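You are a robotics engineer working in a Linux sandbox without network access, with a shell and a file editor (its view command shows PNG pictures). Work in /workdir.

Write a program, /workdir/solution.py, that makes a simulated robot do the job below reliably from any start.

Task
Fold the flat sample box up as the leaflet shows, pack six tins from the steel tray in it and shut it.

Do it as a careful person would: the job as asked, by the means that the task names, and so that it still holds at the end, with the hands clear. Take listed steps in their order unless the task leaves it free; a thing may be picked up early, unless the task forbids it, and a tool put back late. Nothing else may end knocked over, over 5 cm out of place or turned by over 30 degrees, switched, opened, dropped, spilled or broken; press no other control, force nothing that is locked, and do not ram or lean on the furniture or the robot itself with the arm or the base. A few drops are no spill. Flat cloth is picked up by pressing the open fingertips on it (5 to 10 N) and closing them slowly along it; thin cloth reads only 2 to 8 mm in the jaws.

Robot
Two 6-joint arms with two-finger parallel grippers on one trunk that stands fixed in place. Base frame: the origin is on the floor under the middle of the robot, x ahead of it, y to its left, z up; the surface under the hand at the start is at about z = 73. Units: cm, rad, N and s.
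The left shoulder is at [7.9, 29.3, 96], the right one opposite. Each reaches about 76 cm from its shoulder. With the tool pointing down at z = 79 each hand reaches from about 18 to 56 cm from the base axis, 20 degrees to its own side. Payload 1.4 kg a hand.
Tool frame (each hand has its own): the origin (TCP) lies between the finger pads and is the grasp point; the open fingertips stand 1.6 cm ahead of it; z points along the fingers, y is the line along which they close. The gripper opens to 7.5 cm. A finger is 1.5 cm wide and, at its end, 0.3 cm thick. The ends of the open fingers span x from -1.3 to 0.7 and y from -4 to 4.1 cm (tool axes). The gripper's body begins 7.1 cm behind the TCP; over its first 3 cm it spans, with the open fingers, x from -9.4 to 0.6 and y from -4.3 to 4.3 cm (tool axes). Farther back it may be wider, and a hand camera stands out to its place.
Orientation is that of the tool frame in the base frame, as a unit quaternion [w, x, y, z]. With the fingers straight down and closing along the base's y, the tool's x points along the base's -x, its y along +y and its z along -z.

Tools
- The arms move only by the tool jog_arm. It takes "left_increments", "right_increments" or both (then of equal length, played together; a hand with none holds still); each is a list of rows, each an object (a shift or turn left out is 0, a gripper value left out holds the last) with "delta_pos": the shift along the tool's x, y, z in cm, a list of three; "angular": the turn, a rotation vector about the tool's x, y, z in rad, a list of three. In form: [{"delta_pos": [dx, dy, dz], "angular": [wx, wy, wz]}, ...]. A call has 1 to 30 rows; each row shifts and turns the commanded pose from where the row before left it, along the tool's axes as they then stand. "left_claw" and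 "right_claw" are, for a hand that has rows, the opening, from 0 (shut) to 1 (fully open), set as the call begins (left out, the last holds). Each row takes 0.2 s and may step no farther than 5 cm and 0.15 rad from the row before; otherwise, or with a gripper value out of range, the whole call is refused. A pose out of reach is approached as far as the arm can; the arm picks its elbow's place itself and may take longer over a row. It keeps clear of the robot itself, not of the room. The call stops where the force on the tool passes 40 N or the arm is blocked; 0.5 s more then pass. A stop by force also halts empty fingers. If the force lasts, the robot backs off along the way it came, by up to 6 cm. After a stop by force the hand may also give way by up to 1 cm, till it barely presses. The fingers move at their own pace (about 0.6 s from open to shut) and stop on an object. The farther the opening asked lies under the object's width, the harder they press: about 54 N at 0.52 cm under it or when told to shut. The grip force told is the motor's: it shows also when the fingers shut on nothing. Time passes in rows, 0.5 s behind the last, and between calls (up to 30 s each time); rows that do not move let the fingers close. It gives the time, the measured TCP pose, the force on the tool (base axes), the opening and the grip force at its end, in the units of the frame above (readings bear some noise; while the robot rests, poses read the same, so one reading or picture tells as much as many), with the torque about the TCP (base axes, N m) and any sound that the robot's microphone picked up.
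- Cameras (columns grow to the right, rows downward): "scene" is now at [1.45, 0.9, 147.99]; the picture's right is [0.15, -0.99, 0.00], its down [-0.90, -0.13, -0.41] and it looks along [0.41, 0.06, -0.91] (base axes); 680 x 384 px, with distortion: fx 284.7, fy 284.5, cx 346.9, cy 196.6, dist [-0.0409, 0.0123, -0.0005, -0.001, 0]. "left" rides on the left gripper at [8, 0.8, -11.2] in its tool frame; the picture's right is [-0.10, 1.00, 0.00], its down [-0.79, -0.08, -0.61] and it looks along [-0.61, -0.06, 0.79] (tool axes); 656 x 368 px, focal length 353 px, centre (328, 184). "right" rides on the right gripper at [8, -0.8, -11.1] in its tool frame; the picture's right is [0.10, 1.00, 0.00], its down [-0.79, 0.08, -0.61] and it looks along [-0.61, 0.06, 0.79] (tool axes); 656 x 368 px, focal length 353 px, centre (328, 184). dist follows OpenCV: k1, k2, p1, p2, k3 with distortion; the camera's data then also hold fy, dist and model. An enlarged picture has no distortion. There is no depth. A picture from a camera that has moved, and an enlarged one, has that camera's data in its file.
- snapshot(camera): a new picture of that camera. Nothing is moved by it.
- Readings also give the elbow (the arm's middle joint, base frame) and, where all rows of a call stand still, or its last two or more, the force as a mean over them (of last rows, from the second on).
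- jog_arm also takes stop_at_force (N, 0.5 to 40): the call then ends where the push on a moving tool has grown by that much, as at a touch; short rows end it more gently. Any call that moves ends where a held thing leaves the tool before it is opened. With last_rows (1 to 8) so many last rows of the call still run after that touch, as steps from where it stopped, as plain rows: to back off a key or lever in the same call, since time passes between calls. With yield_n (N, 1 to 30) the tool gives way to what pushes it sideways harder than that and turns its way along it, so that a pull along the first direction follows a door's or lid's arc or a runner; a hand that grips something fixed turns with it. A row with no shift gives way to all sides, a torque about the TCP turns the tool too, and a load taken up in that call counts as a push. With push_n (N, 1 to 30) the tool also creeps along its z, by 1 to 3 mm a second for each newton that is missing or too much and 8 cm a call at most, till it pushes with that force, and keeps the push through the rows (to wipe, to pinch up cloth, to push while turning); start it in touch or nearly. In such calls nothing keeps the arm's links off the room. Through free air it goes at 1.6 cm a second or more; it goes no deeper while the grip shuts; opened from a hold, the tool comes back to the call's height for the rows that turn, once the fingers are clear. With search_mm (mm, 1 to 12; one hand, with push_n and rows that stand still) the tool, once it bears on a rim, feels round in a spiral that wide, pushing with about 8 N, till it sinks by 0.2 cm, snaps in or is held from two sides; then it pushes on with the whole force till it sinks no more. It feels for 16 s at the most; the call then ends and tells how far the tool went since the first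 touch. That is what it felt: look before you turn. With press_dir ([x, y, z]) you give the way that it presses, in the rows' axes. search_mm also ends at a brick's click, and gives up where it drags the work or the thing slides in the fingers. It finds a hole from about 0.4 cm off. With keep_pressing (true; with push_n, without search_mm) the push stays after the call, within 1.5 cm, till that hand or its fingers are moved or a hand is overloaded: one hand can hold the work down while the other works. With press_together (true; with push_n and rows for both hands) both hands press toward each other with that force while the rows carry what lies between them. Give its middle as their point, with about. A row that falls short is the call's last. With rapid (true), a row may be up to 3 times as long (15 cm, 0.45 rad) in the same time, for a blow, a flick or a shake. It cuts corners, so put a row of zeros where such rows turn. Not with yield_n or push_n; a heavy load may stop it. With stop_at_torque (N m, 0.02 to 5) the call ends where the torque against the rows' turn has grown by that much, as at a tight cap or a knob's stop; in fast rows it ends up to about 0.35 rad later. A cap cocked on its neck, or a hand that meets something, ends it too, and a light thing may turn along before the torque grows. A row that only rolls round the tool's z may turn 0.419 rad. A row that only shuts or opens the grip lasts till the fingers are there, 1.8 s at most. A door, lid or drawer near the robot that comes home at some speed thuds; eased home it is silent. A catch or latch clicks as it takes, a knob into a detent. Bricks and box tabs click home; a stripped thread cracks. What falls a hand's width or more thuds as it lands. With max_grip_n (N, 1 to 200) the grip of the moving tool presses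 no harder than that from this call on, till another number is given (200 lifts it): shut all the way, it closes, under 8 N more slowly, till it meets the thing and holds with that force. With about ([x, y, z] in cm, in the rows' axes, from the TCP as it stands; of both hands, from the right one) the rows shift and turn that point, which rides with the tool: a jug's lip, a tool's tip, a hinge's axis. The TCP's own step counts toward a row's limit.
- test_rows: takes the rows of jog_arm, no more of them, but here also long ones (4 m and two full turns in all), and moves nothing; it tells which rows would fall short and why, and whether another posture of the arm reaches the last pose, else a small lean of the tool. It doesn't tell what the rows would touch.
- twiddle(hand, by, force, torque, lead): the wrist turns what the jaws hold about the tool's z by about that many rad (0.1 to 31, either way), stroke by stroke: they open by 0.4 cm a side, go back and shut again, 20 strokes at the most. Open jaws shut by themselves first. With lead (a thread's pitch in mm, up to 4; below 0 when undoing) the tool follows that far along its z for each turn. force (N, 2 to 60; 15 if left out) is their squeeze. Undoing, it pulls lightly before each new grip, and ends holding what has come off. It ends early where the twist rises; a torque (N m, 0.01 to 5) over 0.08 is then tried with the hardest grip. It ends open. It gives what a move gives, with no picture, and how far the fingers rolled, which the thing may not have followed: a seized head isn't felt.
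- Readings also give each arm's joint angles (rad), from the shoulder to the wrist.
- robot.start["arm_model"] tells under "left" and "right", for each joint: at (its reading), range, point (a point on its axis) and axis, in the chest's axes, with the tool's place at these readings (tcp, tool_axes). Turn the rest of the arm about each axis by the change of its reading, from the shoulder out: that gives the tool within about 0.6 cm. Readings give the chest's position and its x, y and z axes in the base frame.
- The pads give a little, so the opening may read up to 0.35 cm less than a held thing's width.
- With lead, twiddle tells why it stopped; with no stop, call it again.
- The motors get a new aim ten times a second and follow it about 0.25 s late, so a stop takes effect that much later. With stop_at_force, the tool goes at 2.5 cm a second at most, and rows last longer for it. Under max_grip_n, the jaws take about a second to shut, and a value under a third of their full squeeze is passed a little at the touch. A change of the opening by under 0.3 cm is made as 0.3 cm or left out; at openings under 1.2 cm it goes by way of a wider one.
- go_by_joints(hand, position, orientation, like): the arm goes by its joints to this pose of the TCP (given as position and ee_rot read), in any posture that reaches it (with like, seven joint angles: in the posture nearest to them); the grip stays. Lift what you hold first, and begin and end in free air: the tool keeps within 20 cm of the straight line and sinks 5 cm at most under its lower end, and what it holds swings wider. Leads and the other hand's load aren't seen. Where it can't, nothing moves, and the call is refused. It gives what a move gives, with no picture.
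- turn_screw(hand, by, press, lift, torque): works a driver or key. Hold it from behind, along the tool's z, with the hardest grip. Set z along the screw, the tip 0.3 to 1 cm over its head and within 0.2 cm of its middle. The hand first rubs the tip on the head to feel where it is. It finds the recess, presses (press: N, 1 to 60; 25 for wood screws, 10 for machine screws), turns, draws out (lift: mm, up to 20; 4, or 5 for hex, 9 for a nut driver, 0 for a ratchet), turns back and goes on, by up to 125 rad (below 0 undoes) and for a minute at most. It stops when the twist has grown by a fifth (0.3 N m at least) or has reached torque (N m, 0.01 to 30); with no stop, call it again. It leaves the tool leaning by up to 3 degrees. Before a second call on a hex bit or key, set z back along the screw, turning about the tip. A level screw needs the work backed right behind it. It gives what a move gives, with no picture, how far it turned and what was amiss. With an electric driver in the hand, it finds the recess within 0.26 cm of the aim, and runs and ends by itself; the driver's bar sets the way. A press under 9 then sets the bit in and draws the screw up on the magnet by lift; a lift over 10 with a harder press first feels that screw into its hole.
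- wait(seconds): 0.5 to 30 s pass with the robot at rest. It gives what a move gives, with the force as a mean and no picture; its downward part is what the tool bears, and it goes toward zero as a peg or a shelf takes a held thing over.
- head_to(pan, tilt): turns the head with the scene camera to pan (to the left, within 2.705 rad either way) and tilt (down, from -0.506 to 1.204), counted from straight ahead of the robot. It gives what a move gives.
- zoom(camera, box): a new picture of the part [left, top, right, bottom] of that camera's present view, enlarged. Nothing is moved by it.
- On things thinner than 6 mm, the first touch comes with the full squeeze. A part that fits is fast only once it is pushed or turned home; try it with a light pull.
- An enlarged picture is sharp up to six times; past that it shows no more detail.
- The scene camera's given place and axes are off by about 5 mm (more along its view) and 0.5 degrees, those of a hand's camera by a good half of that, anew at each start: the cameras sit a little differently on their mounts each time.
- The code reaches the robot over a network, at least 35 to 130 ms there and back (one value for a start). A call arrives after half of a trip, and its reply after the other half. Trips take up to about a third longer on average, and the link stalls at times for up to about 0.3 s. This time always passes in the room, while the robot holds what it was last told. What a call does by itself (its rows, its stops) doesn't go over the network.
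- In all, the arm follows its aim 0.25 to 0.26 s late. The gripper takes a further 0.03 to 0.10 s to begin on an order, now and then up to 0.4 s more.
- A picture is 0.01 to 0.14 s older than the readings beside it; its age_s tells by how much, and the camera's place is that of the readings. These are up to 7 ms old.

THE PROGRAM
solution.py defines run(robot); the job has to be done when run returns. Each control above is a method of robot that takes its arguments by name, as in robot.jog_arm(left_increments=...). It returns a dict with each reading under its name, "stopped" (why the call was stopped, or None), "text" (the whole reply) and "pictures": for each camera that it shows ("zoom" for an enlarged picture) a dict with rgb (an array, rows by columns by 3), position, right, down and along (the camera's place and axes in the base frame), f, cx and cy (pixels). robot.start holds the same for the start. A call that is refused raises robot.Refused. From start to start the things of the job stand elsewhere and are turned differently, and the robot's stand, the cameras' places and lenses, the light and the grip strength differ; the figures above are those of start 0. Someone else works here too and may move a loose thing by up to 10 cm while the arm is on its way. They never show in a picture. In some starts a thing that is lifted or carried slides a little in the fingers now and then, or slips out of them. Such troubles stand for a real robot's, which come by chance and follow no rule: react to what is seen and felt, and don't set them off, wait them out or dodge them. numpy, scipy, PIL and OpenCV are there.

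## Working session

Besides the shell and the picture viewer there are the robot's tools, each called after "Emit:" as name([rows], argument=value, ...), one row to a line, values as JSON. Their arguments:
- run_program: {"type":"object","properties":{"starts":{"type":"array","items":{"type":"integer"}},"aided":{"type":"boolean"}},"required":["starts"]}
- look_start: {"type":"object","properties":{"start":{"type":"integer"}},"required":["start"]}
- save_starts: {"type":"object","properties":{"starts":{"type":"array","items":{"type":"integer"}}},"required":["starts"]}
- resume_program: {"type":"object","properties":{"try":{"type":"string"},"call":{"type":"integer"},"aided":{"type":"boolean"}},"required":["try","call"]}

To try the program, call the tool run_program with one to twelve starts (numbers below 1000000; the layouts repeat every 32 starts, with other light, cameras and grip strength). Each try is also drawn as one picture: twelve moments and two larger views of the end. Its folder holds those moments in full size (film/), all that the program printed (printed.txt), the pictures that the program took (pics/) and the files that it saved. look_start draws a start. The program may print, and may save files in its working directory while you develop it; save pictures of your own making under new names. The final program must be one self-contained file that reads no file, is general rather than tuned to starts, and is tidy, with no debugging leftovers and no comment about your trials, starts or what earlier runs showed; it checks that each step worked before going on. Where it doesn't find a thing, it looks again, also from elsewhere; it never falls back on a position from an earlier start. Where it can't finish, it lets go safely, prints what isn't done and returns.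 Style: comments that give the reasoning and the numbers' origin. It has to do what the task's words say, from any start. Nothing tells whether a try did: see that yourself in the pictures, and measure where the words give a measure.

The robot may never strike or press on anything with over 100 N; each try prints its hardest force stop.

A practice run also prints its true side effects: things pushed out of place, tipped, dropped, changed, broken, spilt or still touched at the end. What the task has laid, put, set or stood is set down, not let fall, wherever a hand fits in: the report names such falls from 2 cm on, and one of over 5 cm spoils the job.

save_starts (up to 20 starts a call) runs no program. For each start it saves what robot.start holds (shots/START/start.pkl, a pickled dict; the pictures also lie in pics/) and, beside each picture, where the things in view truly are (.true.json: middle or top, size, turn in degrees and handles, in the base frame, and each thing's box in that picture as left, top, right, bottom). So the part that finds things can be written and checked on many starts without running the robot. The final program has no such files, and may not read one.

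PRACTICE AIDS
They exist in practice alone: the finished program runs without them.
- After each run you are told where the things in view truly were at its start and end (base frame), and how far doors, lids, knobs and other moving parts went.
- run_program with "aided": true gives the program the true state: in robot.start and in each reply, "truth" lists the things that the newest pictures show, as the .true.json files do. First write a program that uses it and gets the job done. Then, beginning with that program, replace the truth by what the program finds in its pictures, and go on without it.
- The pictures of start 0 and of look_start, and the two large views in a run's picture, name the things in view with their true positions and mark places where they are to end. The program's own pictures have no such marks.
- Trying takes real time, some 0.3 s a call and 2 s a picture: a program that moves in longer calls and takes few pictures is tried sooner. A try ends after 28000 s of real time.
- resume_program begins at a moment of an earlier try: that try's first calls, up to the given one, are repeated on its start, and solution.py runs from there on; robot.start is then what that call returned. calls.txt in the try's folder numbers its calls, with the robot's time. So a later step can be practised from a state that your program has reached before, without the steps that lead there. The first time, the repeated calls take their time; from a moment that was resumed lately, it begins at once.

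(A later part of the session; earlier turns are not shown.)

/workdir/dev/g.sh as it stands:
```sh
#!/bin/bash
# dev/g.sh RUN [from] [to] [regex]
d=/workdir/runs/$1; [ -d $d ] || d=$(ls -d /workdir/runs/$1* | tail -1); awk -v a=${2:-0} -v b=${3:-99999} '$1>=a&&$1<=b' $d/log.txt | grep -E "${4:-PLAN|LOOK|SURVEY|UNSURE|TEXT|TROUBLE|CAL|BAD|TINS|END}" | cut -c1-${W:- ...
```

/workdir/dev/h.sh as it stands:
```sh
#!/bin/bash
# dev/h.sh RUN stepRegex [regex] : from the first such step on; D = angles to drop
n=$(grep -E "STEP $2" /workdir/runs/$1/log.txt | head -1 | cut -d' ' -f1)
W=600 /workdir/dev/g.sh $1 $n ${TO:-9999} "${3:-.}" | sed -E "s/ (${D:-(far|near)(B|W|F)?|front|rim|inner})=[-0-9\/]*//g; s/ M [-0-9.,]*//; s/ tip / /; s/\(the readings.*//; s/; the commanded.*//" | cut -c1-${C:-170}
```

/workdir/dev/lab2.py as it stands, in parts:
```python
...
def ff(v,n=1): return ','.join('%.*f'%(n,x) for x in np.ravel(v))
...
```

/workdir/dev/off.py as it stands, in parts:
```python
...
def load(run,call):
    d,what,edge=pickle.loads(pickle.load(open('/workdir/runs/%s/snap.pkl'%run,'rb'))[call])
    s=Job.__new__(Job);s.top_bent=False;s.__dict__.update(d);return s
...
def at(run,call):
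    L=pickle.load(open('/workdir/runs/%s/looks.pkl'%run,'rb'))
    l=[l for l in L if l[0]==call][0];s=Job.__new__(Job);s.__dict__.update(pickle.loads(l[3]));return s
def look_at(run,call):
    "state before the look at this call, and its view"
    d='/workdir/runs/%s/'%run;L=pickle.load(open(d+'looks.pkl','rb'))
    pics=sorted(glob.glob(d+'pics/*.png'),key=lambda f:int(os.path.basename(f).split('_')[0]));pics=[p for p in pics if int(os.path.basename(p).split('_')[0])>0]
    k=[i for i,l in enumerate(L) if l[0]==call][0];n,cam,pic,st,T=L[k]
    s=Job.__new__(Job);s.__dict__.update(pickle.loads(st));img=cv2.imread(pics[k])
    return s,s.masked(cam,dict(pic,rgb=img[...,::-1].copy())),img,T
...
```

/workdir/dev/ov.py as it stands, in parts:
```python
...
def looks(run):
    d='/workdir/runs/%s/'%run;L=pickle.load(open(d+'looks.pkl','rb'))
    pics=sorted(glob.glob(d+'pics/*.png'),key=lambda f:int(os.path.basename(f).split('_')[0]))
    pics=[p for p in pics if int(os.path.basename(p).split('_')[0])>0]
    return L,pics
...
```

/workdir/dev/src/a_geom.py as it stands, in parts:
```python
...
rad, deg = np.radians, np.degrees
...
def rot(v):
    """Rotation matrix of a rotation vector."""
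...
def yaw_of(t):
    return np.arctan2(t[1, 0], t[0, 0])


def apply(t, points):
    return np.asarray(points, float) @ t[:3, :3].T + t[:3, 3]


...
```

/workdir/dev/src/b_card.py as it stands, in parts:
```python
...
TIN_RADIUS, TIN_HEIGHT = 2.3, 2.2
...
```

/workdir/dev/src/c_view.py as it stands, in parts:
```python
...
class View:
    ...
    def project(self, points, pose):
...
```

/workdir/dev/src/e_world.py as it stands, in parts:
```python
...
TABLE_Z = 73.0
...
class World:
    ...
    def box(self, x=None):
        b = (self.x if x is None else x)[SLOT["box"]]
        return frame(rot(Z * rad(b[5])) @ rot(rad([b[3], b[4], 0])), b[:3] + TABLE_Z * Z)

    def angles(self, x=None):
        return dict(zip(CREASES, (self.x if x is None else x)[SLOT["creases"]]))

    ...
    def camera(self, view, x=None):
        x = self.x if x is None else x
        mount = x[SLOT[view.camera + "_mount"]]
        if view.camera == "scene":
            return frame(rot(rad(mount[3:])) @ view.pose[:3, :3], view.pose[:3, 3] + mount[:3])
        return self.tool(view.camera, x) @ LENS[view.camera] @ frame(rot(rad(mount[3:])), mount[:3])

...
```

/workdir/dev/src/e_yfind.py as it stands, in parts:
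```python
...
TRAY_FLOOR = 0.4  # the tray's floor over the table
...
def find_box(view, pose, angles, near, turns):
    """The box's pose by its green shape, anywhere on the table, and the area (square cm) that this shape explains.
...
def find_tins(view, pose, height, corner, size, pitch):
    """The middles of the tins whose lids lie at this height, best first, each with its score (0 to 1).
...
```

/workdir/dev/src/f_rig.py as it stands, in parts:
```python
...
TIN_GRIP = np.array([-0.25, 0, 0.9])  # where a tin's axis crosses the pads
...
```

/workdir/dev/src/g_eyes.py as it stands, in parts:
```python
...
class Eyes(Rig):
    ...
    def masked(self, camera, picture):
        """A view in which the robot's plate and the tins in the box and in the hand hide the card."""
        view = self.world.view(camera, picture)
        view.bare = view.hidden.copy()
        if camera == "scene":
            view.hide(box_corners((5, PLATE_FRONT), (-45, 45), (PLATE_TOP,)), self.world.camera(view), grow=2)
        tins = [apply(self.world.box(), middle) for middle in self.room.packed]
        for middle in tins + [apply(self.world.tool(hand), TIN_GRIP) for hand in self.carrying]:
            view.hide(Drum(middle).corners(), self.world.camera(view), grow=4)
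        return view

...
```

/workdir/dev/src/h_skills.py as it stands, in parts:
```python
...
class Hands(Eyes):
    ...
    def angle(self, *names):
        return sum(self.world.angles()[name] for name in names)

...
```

```bash
cd /workdir; cat > dev/t.py <<'EOF'
exec(open('/workdir/dev/off.py').read())
for run,calls in (('066_start7',(874,)),('066_start8',(1009,))):
    for c in calls:
        s,v,img,T=look_at(run,c)
        t=T.get('a',{})
        print(run,c,v.camera,v.focal[0].round(),'truth',{k:round(t[k]) for k in ('back','lid','flap') if k in t},'model',{k:round(s.angle(k)) for k in ('back','lid','flap')},'shapes',len(s.shapes))
        for shp in s.shapes+[{'back':46,'lid':21,'flap':46},{'back':37,'lid':8,'flap':46}]:
                p,a=find_box(v,s.world.camera(v),{**s.world.angles(),**shp},s.world.box(),np.arange(-64,65,4));print('   ',{k:round(x) for k,x in shp.items()},ff([*p[:2,3],deg(yaw_of(p))]),round(a))
        print('   truth',T.get('b'))
EOF
python3 dev/t.py; dev/h.sh 066_start8 "shutting" | tail -62 | cut -c1-190
```

```text
066_start7 874 scene 336.0 truth {'back': 34, 'lid': 10, 'flap': 42} model {'back': 37, 'lid': 6, 'flap': 45} shapes 11
    {'back': 88, 'lid': 93, 'flap': 87} 49.5,-47.5,26.0 437
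    {'back': 79, 'lid': 78, 'flap': 80} 49.0,-47.0,14.0 450
    {'back': 71, 'lid': 64, 'flap': 73} 47.0,-42.5,-58.0 561
    {'back': 62, 'lid': 49, 'flap': 66} 45.5,-42.0,38.0 572
    {'back': 54, 'lid': 35, 'flap': 59} 44.5,-36.0,10.0 690
    {'back': 45, 'lid': 20, 'flap': 52} 42.5,-28.5,6.0 762
    {'back': 37, 'lid': 6, 'flap': 45} 42.0,-23.0,6.0 957
    {'back': 97, 'lid': 108, 'flap': 94} 50.0,-48.5,10.0 427
    {'back': 87, 'lid': 80, 'flap': 85} 49.5,-48.0,14.0 436
    {'back': 87, 'lid': 88, 'flap': 45} 49.5,-48.0,14.0 459
    {'back': 50, 'lid': 53, 'flap': 45} 45.5,-39.5,22.0 641
    {'back': 46, 'lid': 21, 'flap': 46} 42.5,-28.5,6.0 763
    {'back': 37, 'lid': 8, 'flap': 46} 42.0,-23.0,6.0 962
   truth [42.0, -23.0, 5.0]
066_start8 1009 scene 272.0 truth {'back': 46, 'lid': 21, 'flap': 46} model {'back': 89, 'lid': 59, 'flap': 46} shapes 12
    {'back': 88, 'lid': 93, 'flap': 87} 48.5,-32.0,-38.6 337
    {'back': 81, 'lid': 80, 'flap': 81} 47.0,-30.5,-38.6 368
    {'back': 73, 'lid': 66, 'flap': 75} 44.5,-27.5,-42.6 388
    {'back': 66, 'lid': 53, 'flap': 70} 43.5,-24.5,-30.6 368
    {'back': 59, 'lid': 40, 'flap': 64} 42.5,-22.5,13.4 411
    {'back': 52, 'lid': 26, 'flap': 58} 41.0,-15.0,1.4 511
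    {'back': 44, 'lid': 13, 'flap': 52} 41.0,-13.5,5.4 459
    {'back': 37, 'lid': 0, 'flap': 47} 40.5,-13.5,13.4 384
    {'back': 95, 'lid': 106, 'flap': 93} 49.0,-32.5,-34.6 336
    {'back': 87, 'lid': 80, 'flap': 85} 47.5,-31.5,-38.6 355
    {'back': 87, 'lid': 88, 'flap': 47} 48.0,-32.5,-42.6 345
    {'back': 50, 'lid': 53, 'flap': 47} 43.0,-23.5,21.4 392
    {'back': 46, 'lid': 21, 'flap': 46} 41.5,-13.0,-2.6 505
    {'back': 37, 'lid': 8, 'flap': 46} 40.5,-14.0,13.4 401
   truth [41.5, -14.3, 4.0]
958 check l 92/104 w6/320 s79 box 42.0,-20.0,10.0 42.9,-19.9,10.0 back=37 flap=47/46
959 l 0.8,7.0,6.7 z 0.24,-0.63,-0.73 e 0.2,-0.0,0.6 F -1,0,2 w 0.0 34
960 l 0.6,7.0,6.0 z 0.24,-0.63,-0.74 e 0.1,0.0,0.6 F -0,1,2 w 0.0 34
961 l 0.7,7.1,5.6 z 0.24,-0.63,-0.74 e 0.1,0.0,0.6 F 0,0,3 w 0.0 34
962 l 0.7,7.0,5.5 z 0.24,-0.64,-0.73 e 0.2,-0.0,0.8 F -0,1,4 w 0.0 34
963 l 0.8,6.8,5.5 z 0.24,-0.65,-0.72 e 0.1,-0.2,1.1 F -2,3,8 w 0.0 34
964 l 0.7,7.3,5.0 z 0.24,-0.63,-0.74 e 1.8,-4.0,4.6 F 1,-3,13 w 0.0 34
965 l 0.6,7.2,4.9 z 0.23,-0.63,-0.74 e 1.8,-4.0,4.8 F -1,0,18 w 0.0 34
966 r -2.2,-23.5,10.2 z 0.50,0.68,-0.54 e -0.4,-0.1,0.2 F -3,5,1 w 0.0 38
967 check r BAD 24/41 w9/39 s6 box 42.0,-20.0,10.0 43.0,-20.1,10.0 back=37 flap=47/46
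967 TROUBLE the box is not as it was ['shut_lid', 'close_lid', 'close', 'push', 'approach', 'check']
968 r -2.5,-23.6,10.2 z 0.50,0.68,-0.54 e -0.3,-0.1,-0.0 F -0,3,-1 w 0.0 38
969 r -2.3,-23.6,15.1 z 0.49,0.68,-0.54 e -0.1,-0.1,-0.0 F 2,-5,-2 w 0.0 38
970 l 0.8,6.8,5.6 z 0.24,-0.65,-0.72 e 0.1,-0.4,0.8 F -2,2,0 w 0.0 34
971 l -0.3,9.5,9.5 z 0.24,-0.64,-0.73 e -0.0,-0.2,0.4 F 3,-5,-2 w 0.0 34
972 l -1.7,59.2,24.2 z 0.02,-0.02,-1.00 e 0.2,0.1,-0.2 F 5,1,2 w 0.0 34
973 r -14.6,-23.7,24.5 z -0.00,0.01,-1.00 e -0.2,0.1,0.1 F 4,-3,1 w 0.0 37
975 SURVEY  BAD 15/146 w291/410 s-227 r89 box 42.0,-20.0,10.0 43.0,-20.1,10.0 back=37/37 flap=47/46
978 SURVEY  143/155 w64/417 s102 r-128 box 42.4,-19.9,9.5 43.0,-20.1,10.0 back=37/37 flap=47/46
978 TINS 6 edge 23.8 tray 50,18,148 stand ['66,-53,96,1'] loose 0 packed ['-0.1,2.8', '-5.6,2.3', '5.3,2.3', '4.8,-3.2', '-5.9,-3.4', '-1.1,-3.4']
978 STEP shutting the lid t=1332 real=2337
978 PLAN right m-0.8 z 0.5,0.7,-0.5 | at 0,8,7 z 0.2,-0.6,-0.7 | left m0.0 z 0.0,-0.3,-1.0
979 l 0.3,7.2,9.0 z 0.24,-0.63,-0.74 e -0.3,0.1,0.3 F -4,5,1 w 0.0 34
980 check l 92/103 w5/321 s80 box 42.1,-20.1,9.8 43.0,-20.1,10.0 back=37 flap=47/46
981 l 0.5,7.0,7.0 z 0.24,-0.63,-0.73 e -0.2,-0.1,0.8 F 1,-0,3 w 0.0 34
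982 l 0.5,7.0,6.2 z 0.24,-0.63,-0.74 e -0.1,-0.1,0.7 F -2,1,1 w 0.0 34
983 l 0.5,7.0,5.7 z 0.24,-0.63,-0.74 e -0.0,-0.1,0.7 F -2,3,1 w 0.0 34
984 l 0.7,6.8,5.6 z 0.25,-0.64,-0.73 e 0.0,-0.3,0.9 F 0,0,3 w 0.0 34
985 l 0.7,6.6,5.3 z 0.25,-0.64,-0.73 e 0.2,-0.4,1.0 F -3,4,4 w 0.0 34
986 l 0.8,6.5,5.1 z 0.25,-0.65,-0.72 e 0.2,-0.5,1.2 F -3,3,5 w 0.0 34
987 l 0.9,6.3,5.0 z 0.25,-0.65,-0.71 e 0.3,-0.7,1.4 F -3,3,5 w 0.0 34
988 l 1.0,6.1,4.8 z 0.25,-0.66,-0.71 e 0.4,-0.9,1.6 F -3,4,6 w 0.0 34
989 l 0.5,6.7,4.1 z 0.24,-0.65,-0.72 e 1.7,-4.5,4.9 F 1,-4,15 w 0.0 34
990 r -4.4,-23.6,10.2 z 0.49,0.68,-0.54 e -0.2,-0.1,0.2 F 0,-0,2 w 0.0 38
991 check r 33/35 w9/30 s25 box 42.2,-19.9,9.4 42.9,-19.9,10.0 back=36 flap=46/46
992 r -2.9,-21.1,6.4 z 0.49,0.68,-0.54 e -0.4,-0.0,0.3 F -1,0,3 w 0.0 38
993 r -2.4,-15.5,10.8 z 0.50,0.68,-0.53 e -0.3,-0.1,-0.1 F 3,-6,-3 w 0.0 38
994 r -2.5,-11.1,13.0 z 0.50,0.68,-0.53 e -0.2,-0.4,-0.3 F -2,1,-2 w 0.0 38
995 r -2.6,-5.9,13.7 z 0.50,0.67,-0.55 e -0.2,-0.3,0.0 F -0,-1,-2 w 0.0 38
996 r -2.5,-3.6,12.5 z 0.50,0.61,-0.61 e -0.1,-0.5,0.1 F 3,-5,0 w 0.0 38
997 r -2.5,-1.7,11.0 z 0.50,0.55,-0.67 e -0.1,-0.5,0.0 F 4,-6,-1 w 0.0 38
998 l 0.7,13.0,5.8 z 0.25,-0.63,-0.74 e 0.3,0.0,0.2 F 3,-5,-2 w 0.0 34
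999 r -2.5,-0.4,9.7 z 0.50,0.52,-0.70 e -0.2,-0.1,0.3 F -2,-1,4 w 0.0 38
1000 l -2.4,12.3,8.4 z 0.01,-0.31,-0.95 e 0.1,-0.1,0.5 F -5,7,0 w 0.0 34
1001 check l BAD 4/43 w57/145 s-59 box 42.2,-19.9,9.4 42.3,-16.7,10.0 back=89/90 lid=59/44 flap=46/46
1001 TROUBLE the box is not as it was ['shut_lid', 'close_lid', 'close', 'check']
1002 r -2.5,-0.7,9.7 z 0.51,0.51,-0.69 e -0.0,-0.2,0.0 F 4,-1,0 w 0.0 38
1003 r -4.7,-2.6,13.7 z 0.50,0.51,-0.70 e -0.2,-0.2,-0.2 F 1,-1,-3 w 0.0 38
1004 l -2.3,12.3,8.6 z 0.02,-0.31,-0.95 e 0.1,-0.0,0.2 F -0,1,-2 w 0.0 33
1005 l -2.3,13.4,13.3 z 0.02,-0.31,-0.95 e 0.1,-0.0,0.1 F 0,-0,-2 w 0.0 34
1006 l -2.5,59.2,24.0 z 0.02,-0.02,-1.00 e 0.1,0.1,-0.3 F 6,0,3 w 0.0 34
1007 r -14.4,-24.0,24.8 z 0.00,0.00,-1.00 e 0.0,0.0,0.4 F -3,2,-2 w 0.0 38
1010 SURVEY  BAD 9/149 w230/415 s-212 r42 box 42.2,-19.9,9.4 41.5,-14.3,4.0 back=89/46 lid=59/21 flap=46/46
1013 SURVEY  BAD 30/101 w285/325 s-164 r79 box 42.2,-19.9,9.4 41.5,-14.3,4.0 back=89/46 lid=59/21 flap=46/46
1016 SURVEY  BAD 11/136 w161/360 s-171 r52 box 42.2,-19.9,9.4 41.5,-14.3,4.0 back=89/46 lid=59/21 flap=46/46
1019 SURVEY  BAD 44/142 w169/398 s-136 r38 box 42.2,-19.9,9.4 41.5,-14.3,4.0 back=89/46 lid=59/21 flap=46/46
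1022 SURVEY  BAD 38/137 w263/354 s-165 r79 box 42.2,-19.9,9.4 41.5,-14.3,4.0 back=89/46 lid=59/21 flap=46/46
1025 SURVEY  BAD 76/111 w99/312 s-29 r51 box 42.2,-19.9,9.4 41.5,-14.3,4.0 back=89/46 lid=59/21 flap=46/46
1028 SURVEY  BAD 27/132 w208/330 s-161 r45 box 42.2,-19.9,9.4 41.5,-14.3,4.0 back=89/46 lid=59/21 flap=46/46
1031 SURVEY  BAD 164/191 w149/510 s35 r56 box 42.2,-19.9,9.4 41.5,-14.3,4.0 back=89/46 lid=59/21 flap=46/46
1034 SURVEY  BAD 24/118 w190/267 s-144 r51 box 42.2,-19.9,9.4 41.5,-14.3,4.0 back=89/46 lid=59/21 flap=46/46
1034 END real=2492
```

```bash
cd /workdir; python3 dev/tins.py 066 2>&1 | cut -c1-200 | head -90
```

```text
066_start1
   751 r r60 t-28 | seen 0.17,-0.13 | in -0.11,1.22 | to 5.5,-3.3 | s-
   764 l r41 t+0 | seen 0.44,-0.46 | in -0.20,1.12
   776 r r43 t-0 | seen -0.15,0.36 | in -0.19,1.04 | to 0.0,-3.3 | s-
   790 l r48 t-0 | seen 0.37,-0.49 | in -0.22,1.13
   802 r r43 t-0 | seen -0.04,0.34 | in -0.28,1.03 | to -5.5,-3.3 | s-
   816 l r46 t-0 | seen 0.39,-0.56 | in -0.19,1.03
   828 r r43 t-15 | seen -0.27,0.37 | in -0.18,1.17 | to 5.5,2.6 | s-
   842 l r31 t-0 | seen 0.44,-0.33 | in -0.27,1.09
   854 r r43 t-0 | seen -0.05,0.30 | in -0.20,1.06 | to 0.0,2.6 | s-
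   868 l r38 t+0 | seen 0.45,-0.45 | in -0.17,1.17
   880 r r43 t-0 | seen -0.25,0.11 | in -0.23,1.09 | to -5.5,2.6 | s- | 
      =>  [5.6,2.6, -5.5,2.4, -0.2,-3.1, 5.3,-3.4, -0.1,2.6, -5.8,-3.3]
066_start11
   610 r r60 t-28 | seen 0.43,0.55 | in -0.45,1.62 | to -5.5,-3.3 | s-
   624 r r60 t-28 | seen 0.30,1.12 | in 0.26,1.60 | to 5.5,-3.3 | !a pose was out of reach
   642 r r60 t-28 | seen 0.17,0.81 | in -0.23,1.58 | to 5.5,-3.3 | !a pose was out of reach
   660 r r61 t-40 | seen - | !a tin is not where it
   671 r r61 t-40 | seen - | !a tin is not where it
   682 r r61 t-40 | seen - | !a tin is not where it
   715 r r61 t-40 | seen - | !a tin is not where it
   748 r r61 t-40 | seen - | !a tin is not where it
   759 r r61 t-40 | seen - | !a tin is not where it
066_start12
   626 r r56 t+15 | seen -0.73,0.20 | in -0.53,1.34 | to -5.5,-3.3 | s-
   640 r r62 t-40 | seen - | !a tin is not where it
   651 r r62 t-40 | seen -0.22,1.36 | in 0.20,1.34 | to 0.0,-3.3 | s-
   664 l r56 t-28 | seen 0.00,-1.05 | in 0.26,1.31 | to 0.0,2.6 | s- | !a pose was out of reach
   685 r r60 t-28 | seen -0.16,1.20 | !a finger came down on something
   709 r r61 t-40 | seen -0.12,1.98 | in 0.31,1.42 | to 5.5,-3.3 | s-
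   722 l r56 t+15 | seen 1.27,-1.40 | !a pose was out of reach
   735 l r56 t+15 | seen 0.97,-1.60 | in -0.72,1.56 | !a pose was out of reach
   754 l r56 t+15 | seen 0.95,-1.54 | !a pose was out of reach
   768 l r56 t+15 | seen 1.00,-1.50 | !a pose was out of reach
   781 l r56 t+15 | seen 1.05,-1.38 | !a pose was out of reach
066_start15
   602 r r60 t-28 | seen -1.81,3.08 | in -0.02,1.34 | to 5.5,-3.3 | s-
   615 l r49 t+0 | seen -0.36,0.21 | in -0.22,1.34
   627 r r43 t+0 | seen -0.45,0.50 | in -0.29,1.27 | to -5.5,-3.3 | s-
   641 r r65 t-40 | seen -0.55,0.25 | in 0.45,1.41 | to 0.0,-3.3 | s-
   654 r r56 t-28 | seen -0.83,0.49 | in -0.05,1.33 | to 5.5,2.6 | s-
   667 r r57 t-28 | seen -0.55,0.51 | in -0.00,1.29 | to 0.0,2.6 | s-
   680 l r34 t-0 | seen -0.44,-0.04 | in -0.19,1.15
   692 r r43 t+0 | seen -0.07,0.19 | in -0.31,1.05 | to -5.5,2.6 | s- | 
      =>  [-6.0,2.3, 5.0,2.5, -5.7,-3.7, -0.6,-3.3, 5.2,-3.4, -0.6,2.4]
066_start21
   777 r r53 t+0 | seen 0.43,-0.09 | in -0.22,1.00 | to 0.0,2.6 | s-
   790 r r60 t-28 | seen 0.28,0.45 | in 0.05,1.48 | to 5.5,-3.3 | s-
   803 r r47 t+0 | seen -0.02,0.50 | in -0.18,1.12 | to -5.5,2.6 | s-
   816 r r50 t+0 | seen 0.05,0.17 | in -0.17,1.37 | to 0.0,-3.3 | s-
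   829 r r54 t-15 | seen 0.25,0.80 | in -0.25,1.14 | to 5.5,2.6 | !a pose was out of reach
066_start28
   620 r r51 t+0 | seen -0.10,0.20 | in -0.28,0.97 | to 0.0,2.6 | s-
   635 r r58 t-28 | seen -0.15,0.45 | in -0.10,1.28 | to 5.5,-3.3 | s-
   648 r r53 t+0 | seen - | !a tin is not where it
   660 r r55 t+15 | seen 0.09,0.07 | in -0.24,1.35 | to -5.5,-3.3 | s-
   673 r r56 t-28 | seen -0.11,0.57 | in 0.13,1.17 | to -5.5,2.6 | s-
   686 r r60 t-28 | seen -0.02,0.46 | in -0.09,1.19 | to 5.5,2.6 | s-
   699 r r63 t-40 | seen -0.07,0.79 | in 0.10,1.38 | to 0.0,-3.3 | s- | 
      =>  [5.4,-3.4, -5.8,2.5, -0.6,2.6, -5.7,-2.9, -1.0,-3.1]
066_start3
   689 l r58 t-28 | seen -0.01,-0.44 | in 0.06,1.27
   701 r r45 t-15 | seen -0.46,0.83 | in -0.08,1.10 | to 5.5,-3.3 | s-
   716 l r51 t-0 | seen 0.04,-0.32 | in -0.07,1.11
   729 r r45 t-0 | seen -0.05,0.15 | in -0.20,1.28 | to 0.0,-3.3 | s-
   744 l r45 t+0 | seen 1.24,0.11 | !a finger came down on something
   758 l r48 t-28 | seen 0.12,-0.09 | in -0.07,1.34 | to -5.5,2.6 | s-
   771 l r62 t-40 | seen -1.18,-0.40 | in 0.57,1.54
   782 r r45 t-0 | seen 0.85,0.70 | in -0.38,0.98 | to -5.5,-3.3 | s-
   796 l r56 t+15 | seen 0.29,-0.19 | in -0.26,1.11
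   809 r r45 t-15 | seen 0.24,0.86 | in 0.04,1.16 | to 5.5,2.6 | s-
   823 l r50 t-0 | seen 0.20,-0.53 | in -0.33,1.05
   835 r r45 t-15 | seen -0.11,0.76 | in -0.13,1.14 | to 0.0,2.6 | s- | 
      =>  [5.9,2.0, 0.3,2.5, 5.1,-2.9, -0.3,-2.8, -5.2,2.5, -5.8,-3.3]
066_start7
   679 r r57 t-28 | seen 0.13,0.41 | in -0.04,1.46 | to 5.5,-3.3 | s-
   692 r r65 t-40 | seen 0.39,0.43 | in 0.06,1.29 | to 0.0,2.6 | s-
   706 l r57 t-28 | seen -0.65,0.03 | in 0.21,1.41
   718 r r42 t+0 | seen 0.05,0.21 | in -0.29,1.07 | to -5.5,-3.3 | s-
   732 l r46 t+0 | seen -0.06,-0.04 | in -0.27,1.03
   744 r r42 t-15 | seen 0.17,0.55 | in -0.18,1.37 | to 5.5,2.6 | s-
   758 r r60 t-28 | seen 0.25,0.61 | in 0.09,1.24 | to 0.0,-3.3 | s-
   772 l r52 t+0 | seen 0.05,-0.06 | in -0.25,1.21
   784 r r42 t+0 | seen -0.25,0.19 | in -0.17,1.18 | to -5.5,2.6 | s- | !the tin came down on something
   807 r r35 t-15 | seen 0.06,-0.14 | in -0.14,1.27 | to -5.5,2.6 | s-
   820 r r42 t+0 | seen 0.40,-0.02 | in -0.32,0.86 | to 0.0,2.6 | s- | 
      =>  [5.2,2.2, -0.0,2.5, 4.9,-3.6, -1.1,-4.2, -5.3,2.7, -5.9,-2.8]
066_start8
   721 r r63 t-40 | seen 0.03,-0.05 | in 0.02,1.12 | to 0.0,2.6 | s-
   735 l r54 t-15 | seen 1.19,0.04 | !stopped in row 2 (left hand):
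```

```bash
cd /workdir; cat > dev/t.py <<'EOF'
exec(open('/workdir/dev/off.py').read())
ims=[]
for run,c in (('066_start7',701),('066_start7',727),('066_start1',785),('066_start1',837),('066_start3',767),('066_start15',650)):
    L=pickle.load(open('/workdir/runs/%s/looks.pkl'%run,'rb'))
    c=min((l[0] for l in L if l[1]!='scene' and pickle.loads(l[3])['carrying']),key=lambda k:abs(k-c))
    s,v,img,T=look_at(run,c);h=v.camera
    tool=s.world.tool(h);m=apply(tool,TIN_GRIP);pose=s.world.camera(v)
    ring=np.array([m+rot(Z*a)@[2.05,0,TIN_HEIGHT/2-0.2] for a in rad(np.arange(0,360,15))])
    for p in v.project(ring,pose): cv2.circle(img,tuple(map(int,p)),1,(0,0,255),-1)
    cs,_=cv2.findContours(v.bare,cv2.RETR_LIST,cv2.CHAIN_APPROX_SIMPLE);cv2.drawContours(img,cs,-1,(255,0,0),1)
    cv2.putText(img,'%s %d'%(run,c),(5,15),0,0.5,(0,0,255));ims.append(img)
cv2.imwrite('/tmp/o.png',np.vstack([np.hstack(ims[i:i+2]) for i in (0,2,4)]))
EOF
python3 dev/t.py
```

```text
(no output)
```

View /tmp/o.png

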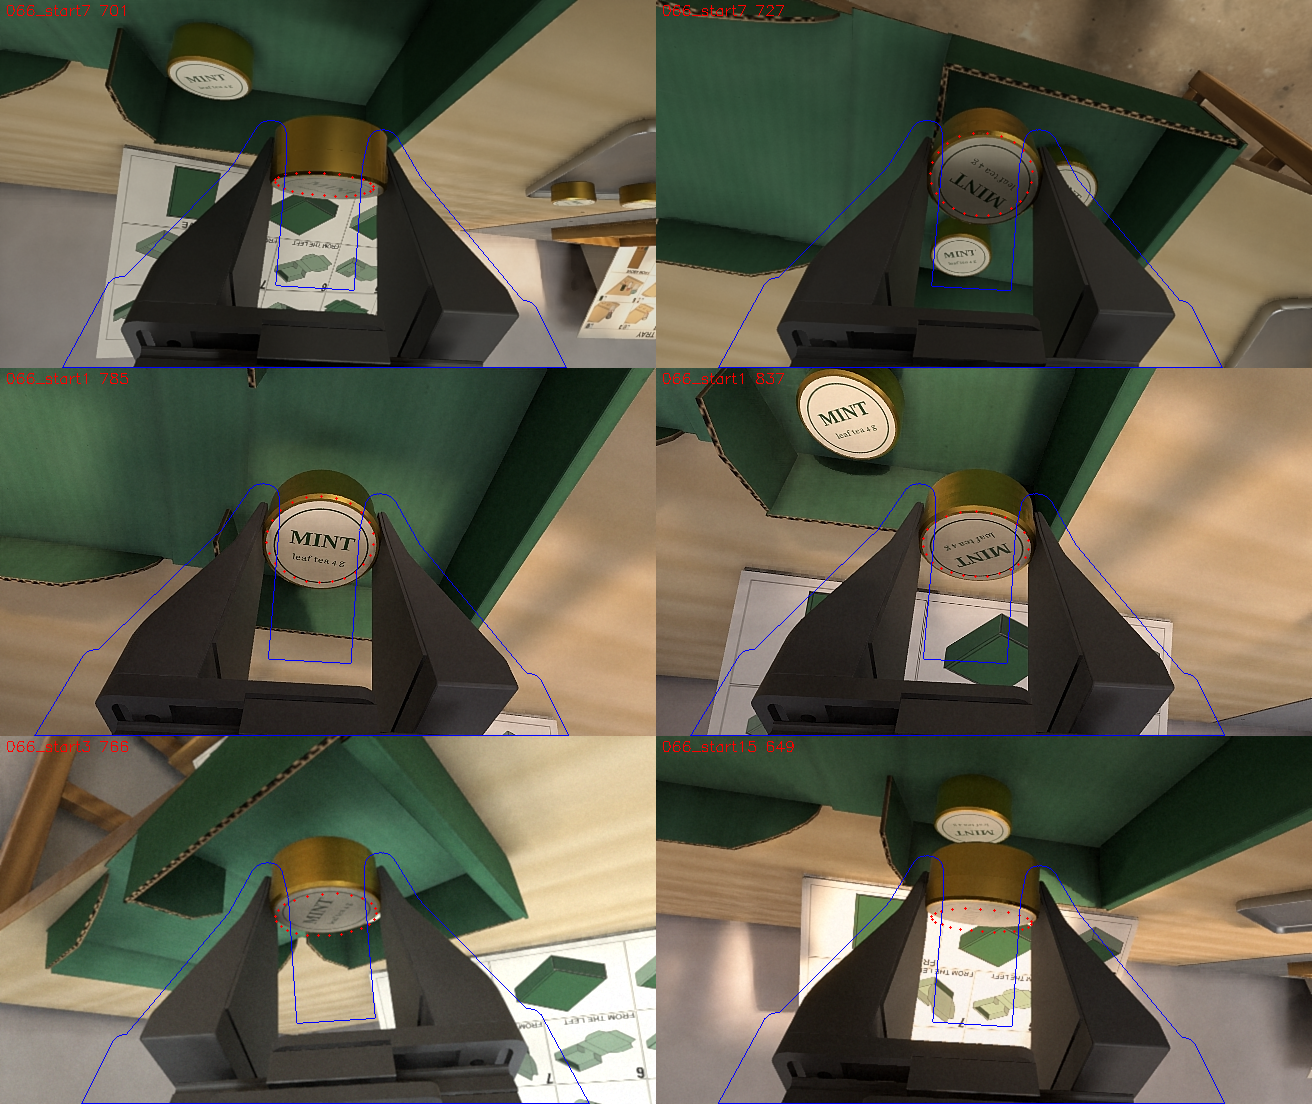

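```bash
cd /workdir; dev/g.sh 066_start21 755 870 "TINS|SURVEY|TROUBLE|STEP" | cut -c1-200 | sed -E 's/ (far|near)[BFW]?=[-0-9\/]*//g'; cat > dev/t.py <<'EOF'
exec(open('/workdir/dev/off.py').read())
run='066_start21'
L=pickle.load(open('/workdir/runs/%s/looks.pkl'%run,'rb'))
ims=[]
for l in L:
    if l[1]=='scene' and (758<l[0]<768 or 840<l[0]<850):
        s,v,img,T=look_at(run,l[0]);pose=s.world.camera(v)
        wide=v.focal[0]<400
        f=find_tins(v,pose,TABLE_Z+TRAY_FLOOR+TIN_HEIGHT,np.array([20,-60]),np.array([55,110]),0.2 if wide else 0.12)
        print(l[0],v.focal[0].round(),[(ff(a[:2],0),round(float(sc),2)) for a,sc in f])
        for a,sc in f: cv2.circle(img,tuple(map(int,v.project(a+1.1*Z,pose))),4,(0,0,255),1)
        cs,_=cv2.findContours(v.bare,cv2.RETR_LIST,cv2.CHAIN_APPROX_SIMPLE);cv2.drawContours(img,cs,-1,(255,0,0),1)
        img=cv2.resize(img,(680,384));cv2.putText(img,'%d'%l[0],(5,15),0,0.5,(0,0,255));ims.append(img)
ims=(ims+[ims[0]*0]*8)[:8]
cv2.imwrite('/tmp/o.png',np.vstack([np.hstack(ims[i:i+2]) for i in (0,2,4,6)]))
EOF
python3 dev/t.py
```

```text
763 SURVEY  179/216 w52/688 s129 box 40.9,-21.3,5.8 40.2,-21.1,6.0 front=90 rim=85 inner=94 flap=54/56
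765 TINS 7 edge 20.0 tray 34,15,171 stand ['58,-62,94,-2'] loose 7 packed []
775 SURVEY  184/214 w52/688 s139 box 40.9,-23.1,6.3 40.2,-22.9,6.0 front=90 rim=85 inner=94 flap=54/56
777 TINS 7 edge 20.0 tray 34,15,171 stand ['58,-62,94,-2'] loose 7 packed []
836 TROUBLE a pose was out of reach ['pack', 'set_tin', 'carry', 'move', 'play']
843 SURVEY  167/205 w60/575 s111 box 40.9,-23.2,6.3 40.2,-22.9,6.0 front=90 rim=85 inner=94 flap=55/56
844 TINS 5 edge 20.0 tray 34,15,171 stand ['58,-62,94,-2'] loose 1 packed ['-5.6,2.6', '-0.2,-2.7', '4.9,-3.5', '-0.2,3.1']
847 SURVEY  171/204 w69/644 s113 box 41.2,-22.8,6.3 40.2,-22.9,6.0 front=90 rim=85 inner=94 flap=57/56
848 TINS 5 edge 20.0 tray 34,15,171 stand ['58,-63,95,-1'] loose 1 packed ['-5.5,2.5', '4.9,-3.5', '-0.2,-2.7', '-0.2,3.0']
851 SURVEY  185/216 w56/559 s137 box 40.7,-23.4,6.4 40.2,-22.9,6.0 front=90 rim=85 inner=94 flap=56/56
852 TINS 5 edge 20.0 tray 34,15,171 stand ['58,-61,94,-2'] loose 1 packed ['-5.6,2.6', '-0.2,-2.7', '-0.1,3.1', '4.9,-3.5']
852 STEP packing the tins t=1121 real=1978
855 SURVEY  181/205 w49/571 s141 box 40.9,-23.3,6.5 40.2,-22.9,6.0 front=90 rim=85 inner=94 flap=54/56
855 TINS 4 edge 20.0 tray 34,15,171 stand ['58,-62,94,-2'] loose 0 packed ['-5.6,2.6', '4.9,-3.5', '-0.2,-2.7', '-0.1,3.1']
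858 SURVEY  178/207 w57/644 s131 box 41.1,-22.8,6.3 40.2,-22.9,6.0 front=90 rim=85 inner=94 flap=55/56
859 TINS 5 edge 20.0 tray 34,15,171 stand ['59,-63,95,-1'] loose 1 packed ['-5.5,2.5', '4.9,-3.5', '-0.2,-2.7', '-0.1,3.0']
862 SURVEY  177/207 w61/552 s126 box 40.5,-23.4,6.5 40.2,-22.9,6.0 front=90 rim=85 inner=94 flap=54/56
863 TINS 5 edge 19.8 tray 34,15,171 stand ['58,-61,94,-2'] loose 1 packed ['-5.5,2.6', '-0.2,-2.7', '5.0,-3.5', '-0.1,3.1']
863 TROUBLE no loose tin is within reach ['pack']
866 SURVEY  185/213 w56/578 s140 box 40.8,-23.1,6.5 40.2,-22.9,6.0 front=90 rim=85 inner=94 flap=53/56
867 TINS 5 edge 19.8 tray 34,15,171 stand ['58,-62,94,-2'] loose 1 packed ['-5.6,2.6', '5.0,-3.5', '-0.2,-2.7', '-0.1,3.0']
870 SURVEY  173/205 w57/645 s123 box 41.0,-22.7,6.4 40.2,-22.9,6.0 front=90 rim=85 inner=94 flap=54/56
870 TINS 4 edge 19.8 tray 34,15,171 stand ['58,-62,94,-1'] loose 0 packed ['-5.6,2.5', '4.9,-3.5', '-0.2,-2.7', '-0.2,3.0']
762 261.0 [('41,10', 0.9), ('42,18', 0.9), ('65,-4', 0.7), ('26,12', 0.57)]
763 971.0 []
764 582.0 [('41,10', 0.98), ('42,18', 0.96), ('26,13', 0.93), ('34,11', 0.91), ('27,20', 0.66), ('35,19', 0.64)]
765 1081.0 [('65,-4', 0.62)]
842 261.0 [('41,-26', 1.0), ('46,-26', 1.0), ('40,-20', 1.0), ('35,-21', 1.0), ('65,-4', 0.69)]
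843 934.0 [('46,-26', 1.0), ('41,-26', 0.99), ('35,-21', 0.99), ('40,-20', 0.99), ('37,-17', 0.55)]
844 1081.0 [('46,-26', 0.7), ('65,-4', 0.62)]
846 261.0 [('46,-26', 1.0), ('35,-21', 1.0), ('41,-25', 1.0), ('41,-20', 1.0), ('66,-3', 0.63), ('63,-16', 0.51)]
847 1014.0 [('35,-21', 1.0), ('46,-26', 0.99), ('41,-25', 0.99), ('41,-20', 0.99), ('37,-17', 0.55)]
848 1031.0 [('47,-26', 0.66), ('66,-3', 0.59)]
```

View /tmp/o.png

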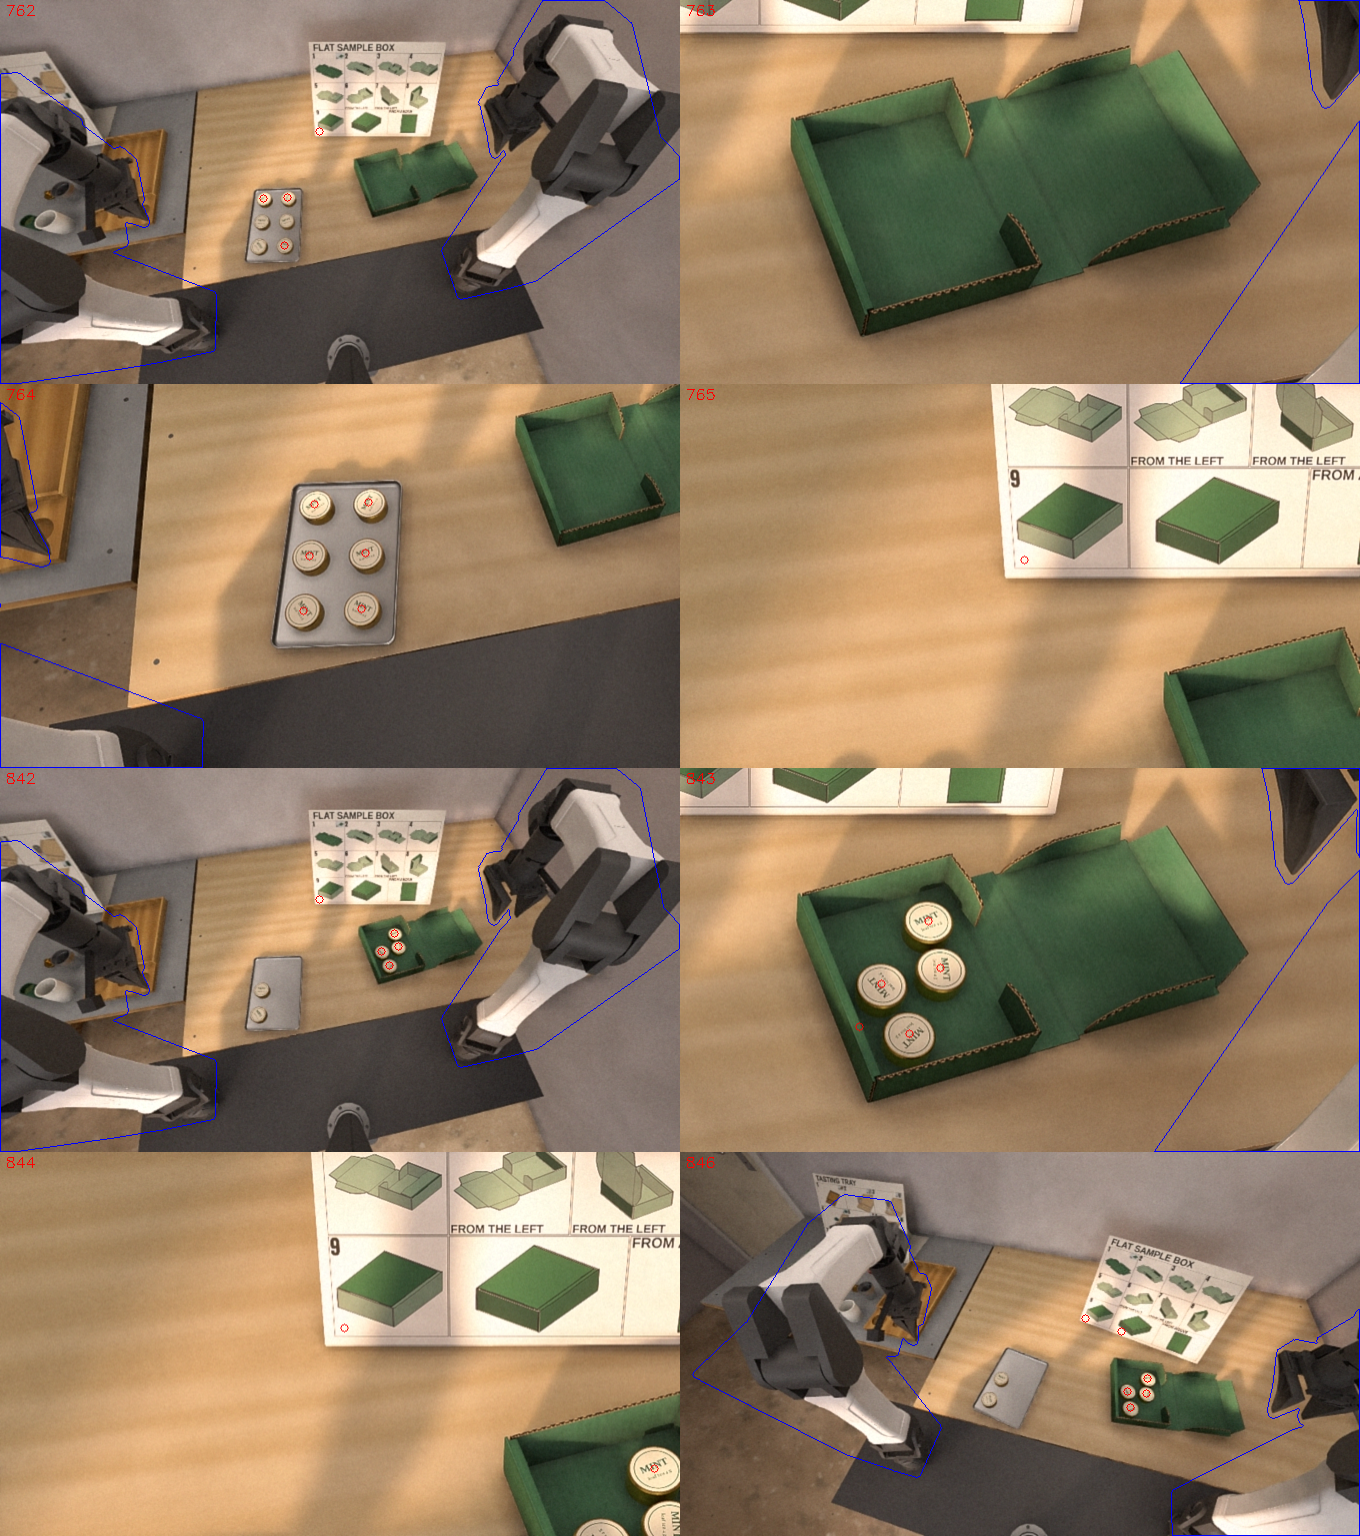

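```bash
cd /workdir; for r in 12 21 28 1 7; do echo == $r; n=$(grep -E "STEP pressing the far back" runs/066_start$r/log.txt | head -1 | cut -d' ' -f1); awk -v a=$n '$1>=a' runs/066_start$r/log.txt | grep -E "STEP|LOOK|SURVEY|check|TROUBLE" | sed -E 's/ box [-0-9.,]* [-0-9.,]*//; s/ (far|near)(W|F)?=[-0-9\/]*//g; s/ (front|rim|inner|flap|lid|back)=[-0-9\/]*//g' | cut -c1-110 | head -16; done
```

```text
== 12
572 LOOK r 52/64 w5/242 s41 farB=79/81 nearB=80/81
572 STEP pressing the far back ear home t=790 real=1497
576 check l 51/56 w9/247 s41 farB=80 nearB=80/81
583 check r 70/74 w8/283 s62 farB=79/81 nearB=80
591 LOOK r 59/64 w9/281 s50 farB=85/91 nearB=80
591 STEP pressing the far back ear home t=819 real=1535
593 check r 63/71 w9/286 s52 farB=85/91 nearB=80
601 LOOK r 57/63 w9/279 s50 farB=88/94 nearB=81
601 STEP pressing the near back ear home t=833 real=1561
605 check l 76/91 w6/291 s62 farB=88/94 nearB=81
612 check r 90/99 w21/566 s71 farB=88 nearB=80/81
620 LOOK r 84/92 w18/520 s71 farB=88 nearB=92/92
620 STEP packing the tins t=860 real=1621
625 SURVEY  200/223 w37/686 s166 farB=94/93 nearB=93/92
635 check r 25/40 w17/354 s5 farB=94/93 nearB=93/92
642 TROUBLE a tin is not where it was ['pack', 'take_tin']
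== 21
706 LOOK r 67/78 w14/291 s51 farB=81/82 nearB=82/82
706 STEP pressing the far back ear home t=908 real=1671
709 check l 93/107 w10/347 s77 farB=81/82 nearB=82/82
720 check r 77/83 w8/276 s68 farB=80/82 nearB=82
728 LOOK r 65/70 w7/245 s60 farB=89/92 nearB=82
728 STEP pressing the near back ear home t=939 real=1724
732 check l 75/88 w9/255 s60 farB=90/92 nearB=82/82
739 check r 83/98 w25/540 s58 farB=90 nearB=82/82
747 LOOK r 73/88 w22/501 s54 farB=90 nearB=93/92
747 STEP packing the tins t=970 real=1770
752 SURVEY  184/207 w47/694 s146 farB=92/92 nearB=92/92
755 check r 18/25 w11/270 s5 farB=92/92 nearB=92/92
763 SURVEY  179/216 w52/688 s129 farB=93/92 nearB=93/92
767 check r 12/15 w8/222 s5 farB=93/92 nearB=93/92
775 SURVEY  184/214 w52/688 s139 farB=93/92 nearB=93/92
785 check r 38/42 w9/278 s30 farB=93/92 nearB=93/92
== 28
577 LOOK r 72/77 w10/302 s66 farB=80/81 nearB=83/83
577 STEP pressing the far back ear home t=804 real=1535
580 check l 49/53 w3/238 s44 farB=81/81 nearB=83/83
587 check r 71/75 w4/297 s65 farB=79/81 nearB=83
595 LOOK r 57/64 w2/279 s53 farB=92/94 nearB=83
595 STEP pressing the near back ear home t=833 real=1585
599 check l 80/94 w1/286 s69 farB=93/94 nearB=83/83
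606 check r 85/100 w21/557 s63 farB=94 nearB=82/83
614 LOOK r 76/88 w19/513 s56 farB=94 nearB=92/94
614 STEP packing the tins t=860 real=1644
619 SURVEY  205/222 w26/686 s182 farB=95/94 nearB=94/94
630 check r 39/44 w5/316 s32 farB=95/94 nearB=94/94
643 check r 25/29 w5/146 s19 farB=94/94 nearB=94/93
650 TROUBLE a tin is not where it was ['pack', 'take_tin']
656 SURVEY  198/214 w24/630 s171 r154 farB=79/80 nearB=95/93
657 STEP packing the tins t=937 real=1774
== 1
678 LOOK r 56/63 w9/276 s45 r18 farB=81/82 nearB=83/82
678 STEP pressing the far back ear home t=826 real=1562
682 check l 92/107 w10/359 s75 farB=81/82 nearB=83/82
693 check r 70/75 w6/321 s62 farB=80/82 nearB=83
701 LOOK r 58/65 w6/286 s52 farB=89/92 nearB=83
701 STEP pressing the near back ear home t=861 real=1622
705 check l 79/97 w5/307 s63 farB=90/92 nearB=83/82
711 check r 81/93 w19/526 s62 farB=90 nearB=82/82
719 LOOK r 71/82 w17/479 s57 farB=90 nearB=92/93
719 STEP packing the tins t=889 real=1674
724 SURVEY  203/222 w31/681 s176 farB=93 nearB=94/93
728 check r BAD 8/12 w9/208 s0 farB=93/92 nearB=94/93
736 SURVEY  203/222 w32/683 s176 farB=94 nearB=94/93
741 check r 17/20 w17/264 s6 farB=94/92 nearB=94/93
749 SURVEY  200/219 w31/680 s173 farB=93 nearB=94/93
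759 check r 17/18 w3/163 s13 farB=93/92 nearB=94/93
== 7
612 LOOK r 73/80 w8/290 s66 farB=78/79 nearB=81/81
612 STEP pressing the far back ear home t=842 real=1533
617 check l 83/101 w10/368 s64 farB=78/79 nearB=81/81
624 check r 68/74 w4/309 s60 farB=77/79 nearB=81
632 LOOK r 57/64 w2/282 s53 farB=92/92 nearB=81
632 STEP pressing the near back ear home t=876 real=1592
636 check l 83/100 w6/314 s67 farB=93/92 nearB=81/81
642 check r 91/103 w18/581 s72 farB=93 nearB=80/81
650 LOOK r 82/95 w18/526 s66 farB=93 nearB=93/94
650 STEP packing the tins t=904 real=1645
655 SURVEY  205/221 w22/677 s185 farB=93/92 nearB=94/94
659 check r 17/23 w13/275 s5 farB=93/92 nearB=94/94
667 SURVEY  201/221 w23/678 s178 farB=93/92 nearB=94/94
670 check r 12/16 w10/236 s3 farB=93/92 nearB=94/94
678 SURVEY  202/220 w20/677 s181 farB=93/92 nearB=95/93
687 check r 22/23 w4/178 s18 farB=92/92 nearB=95/93
```

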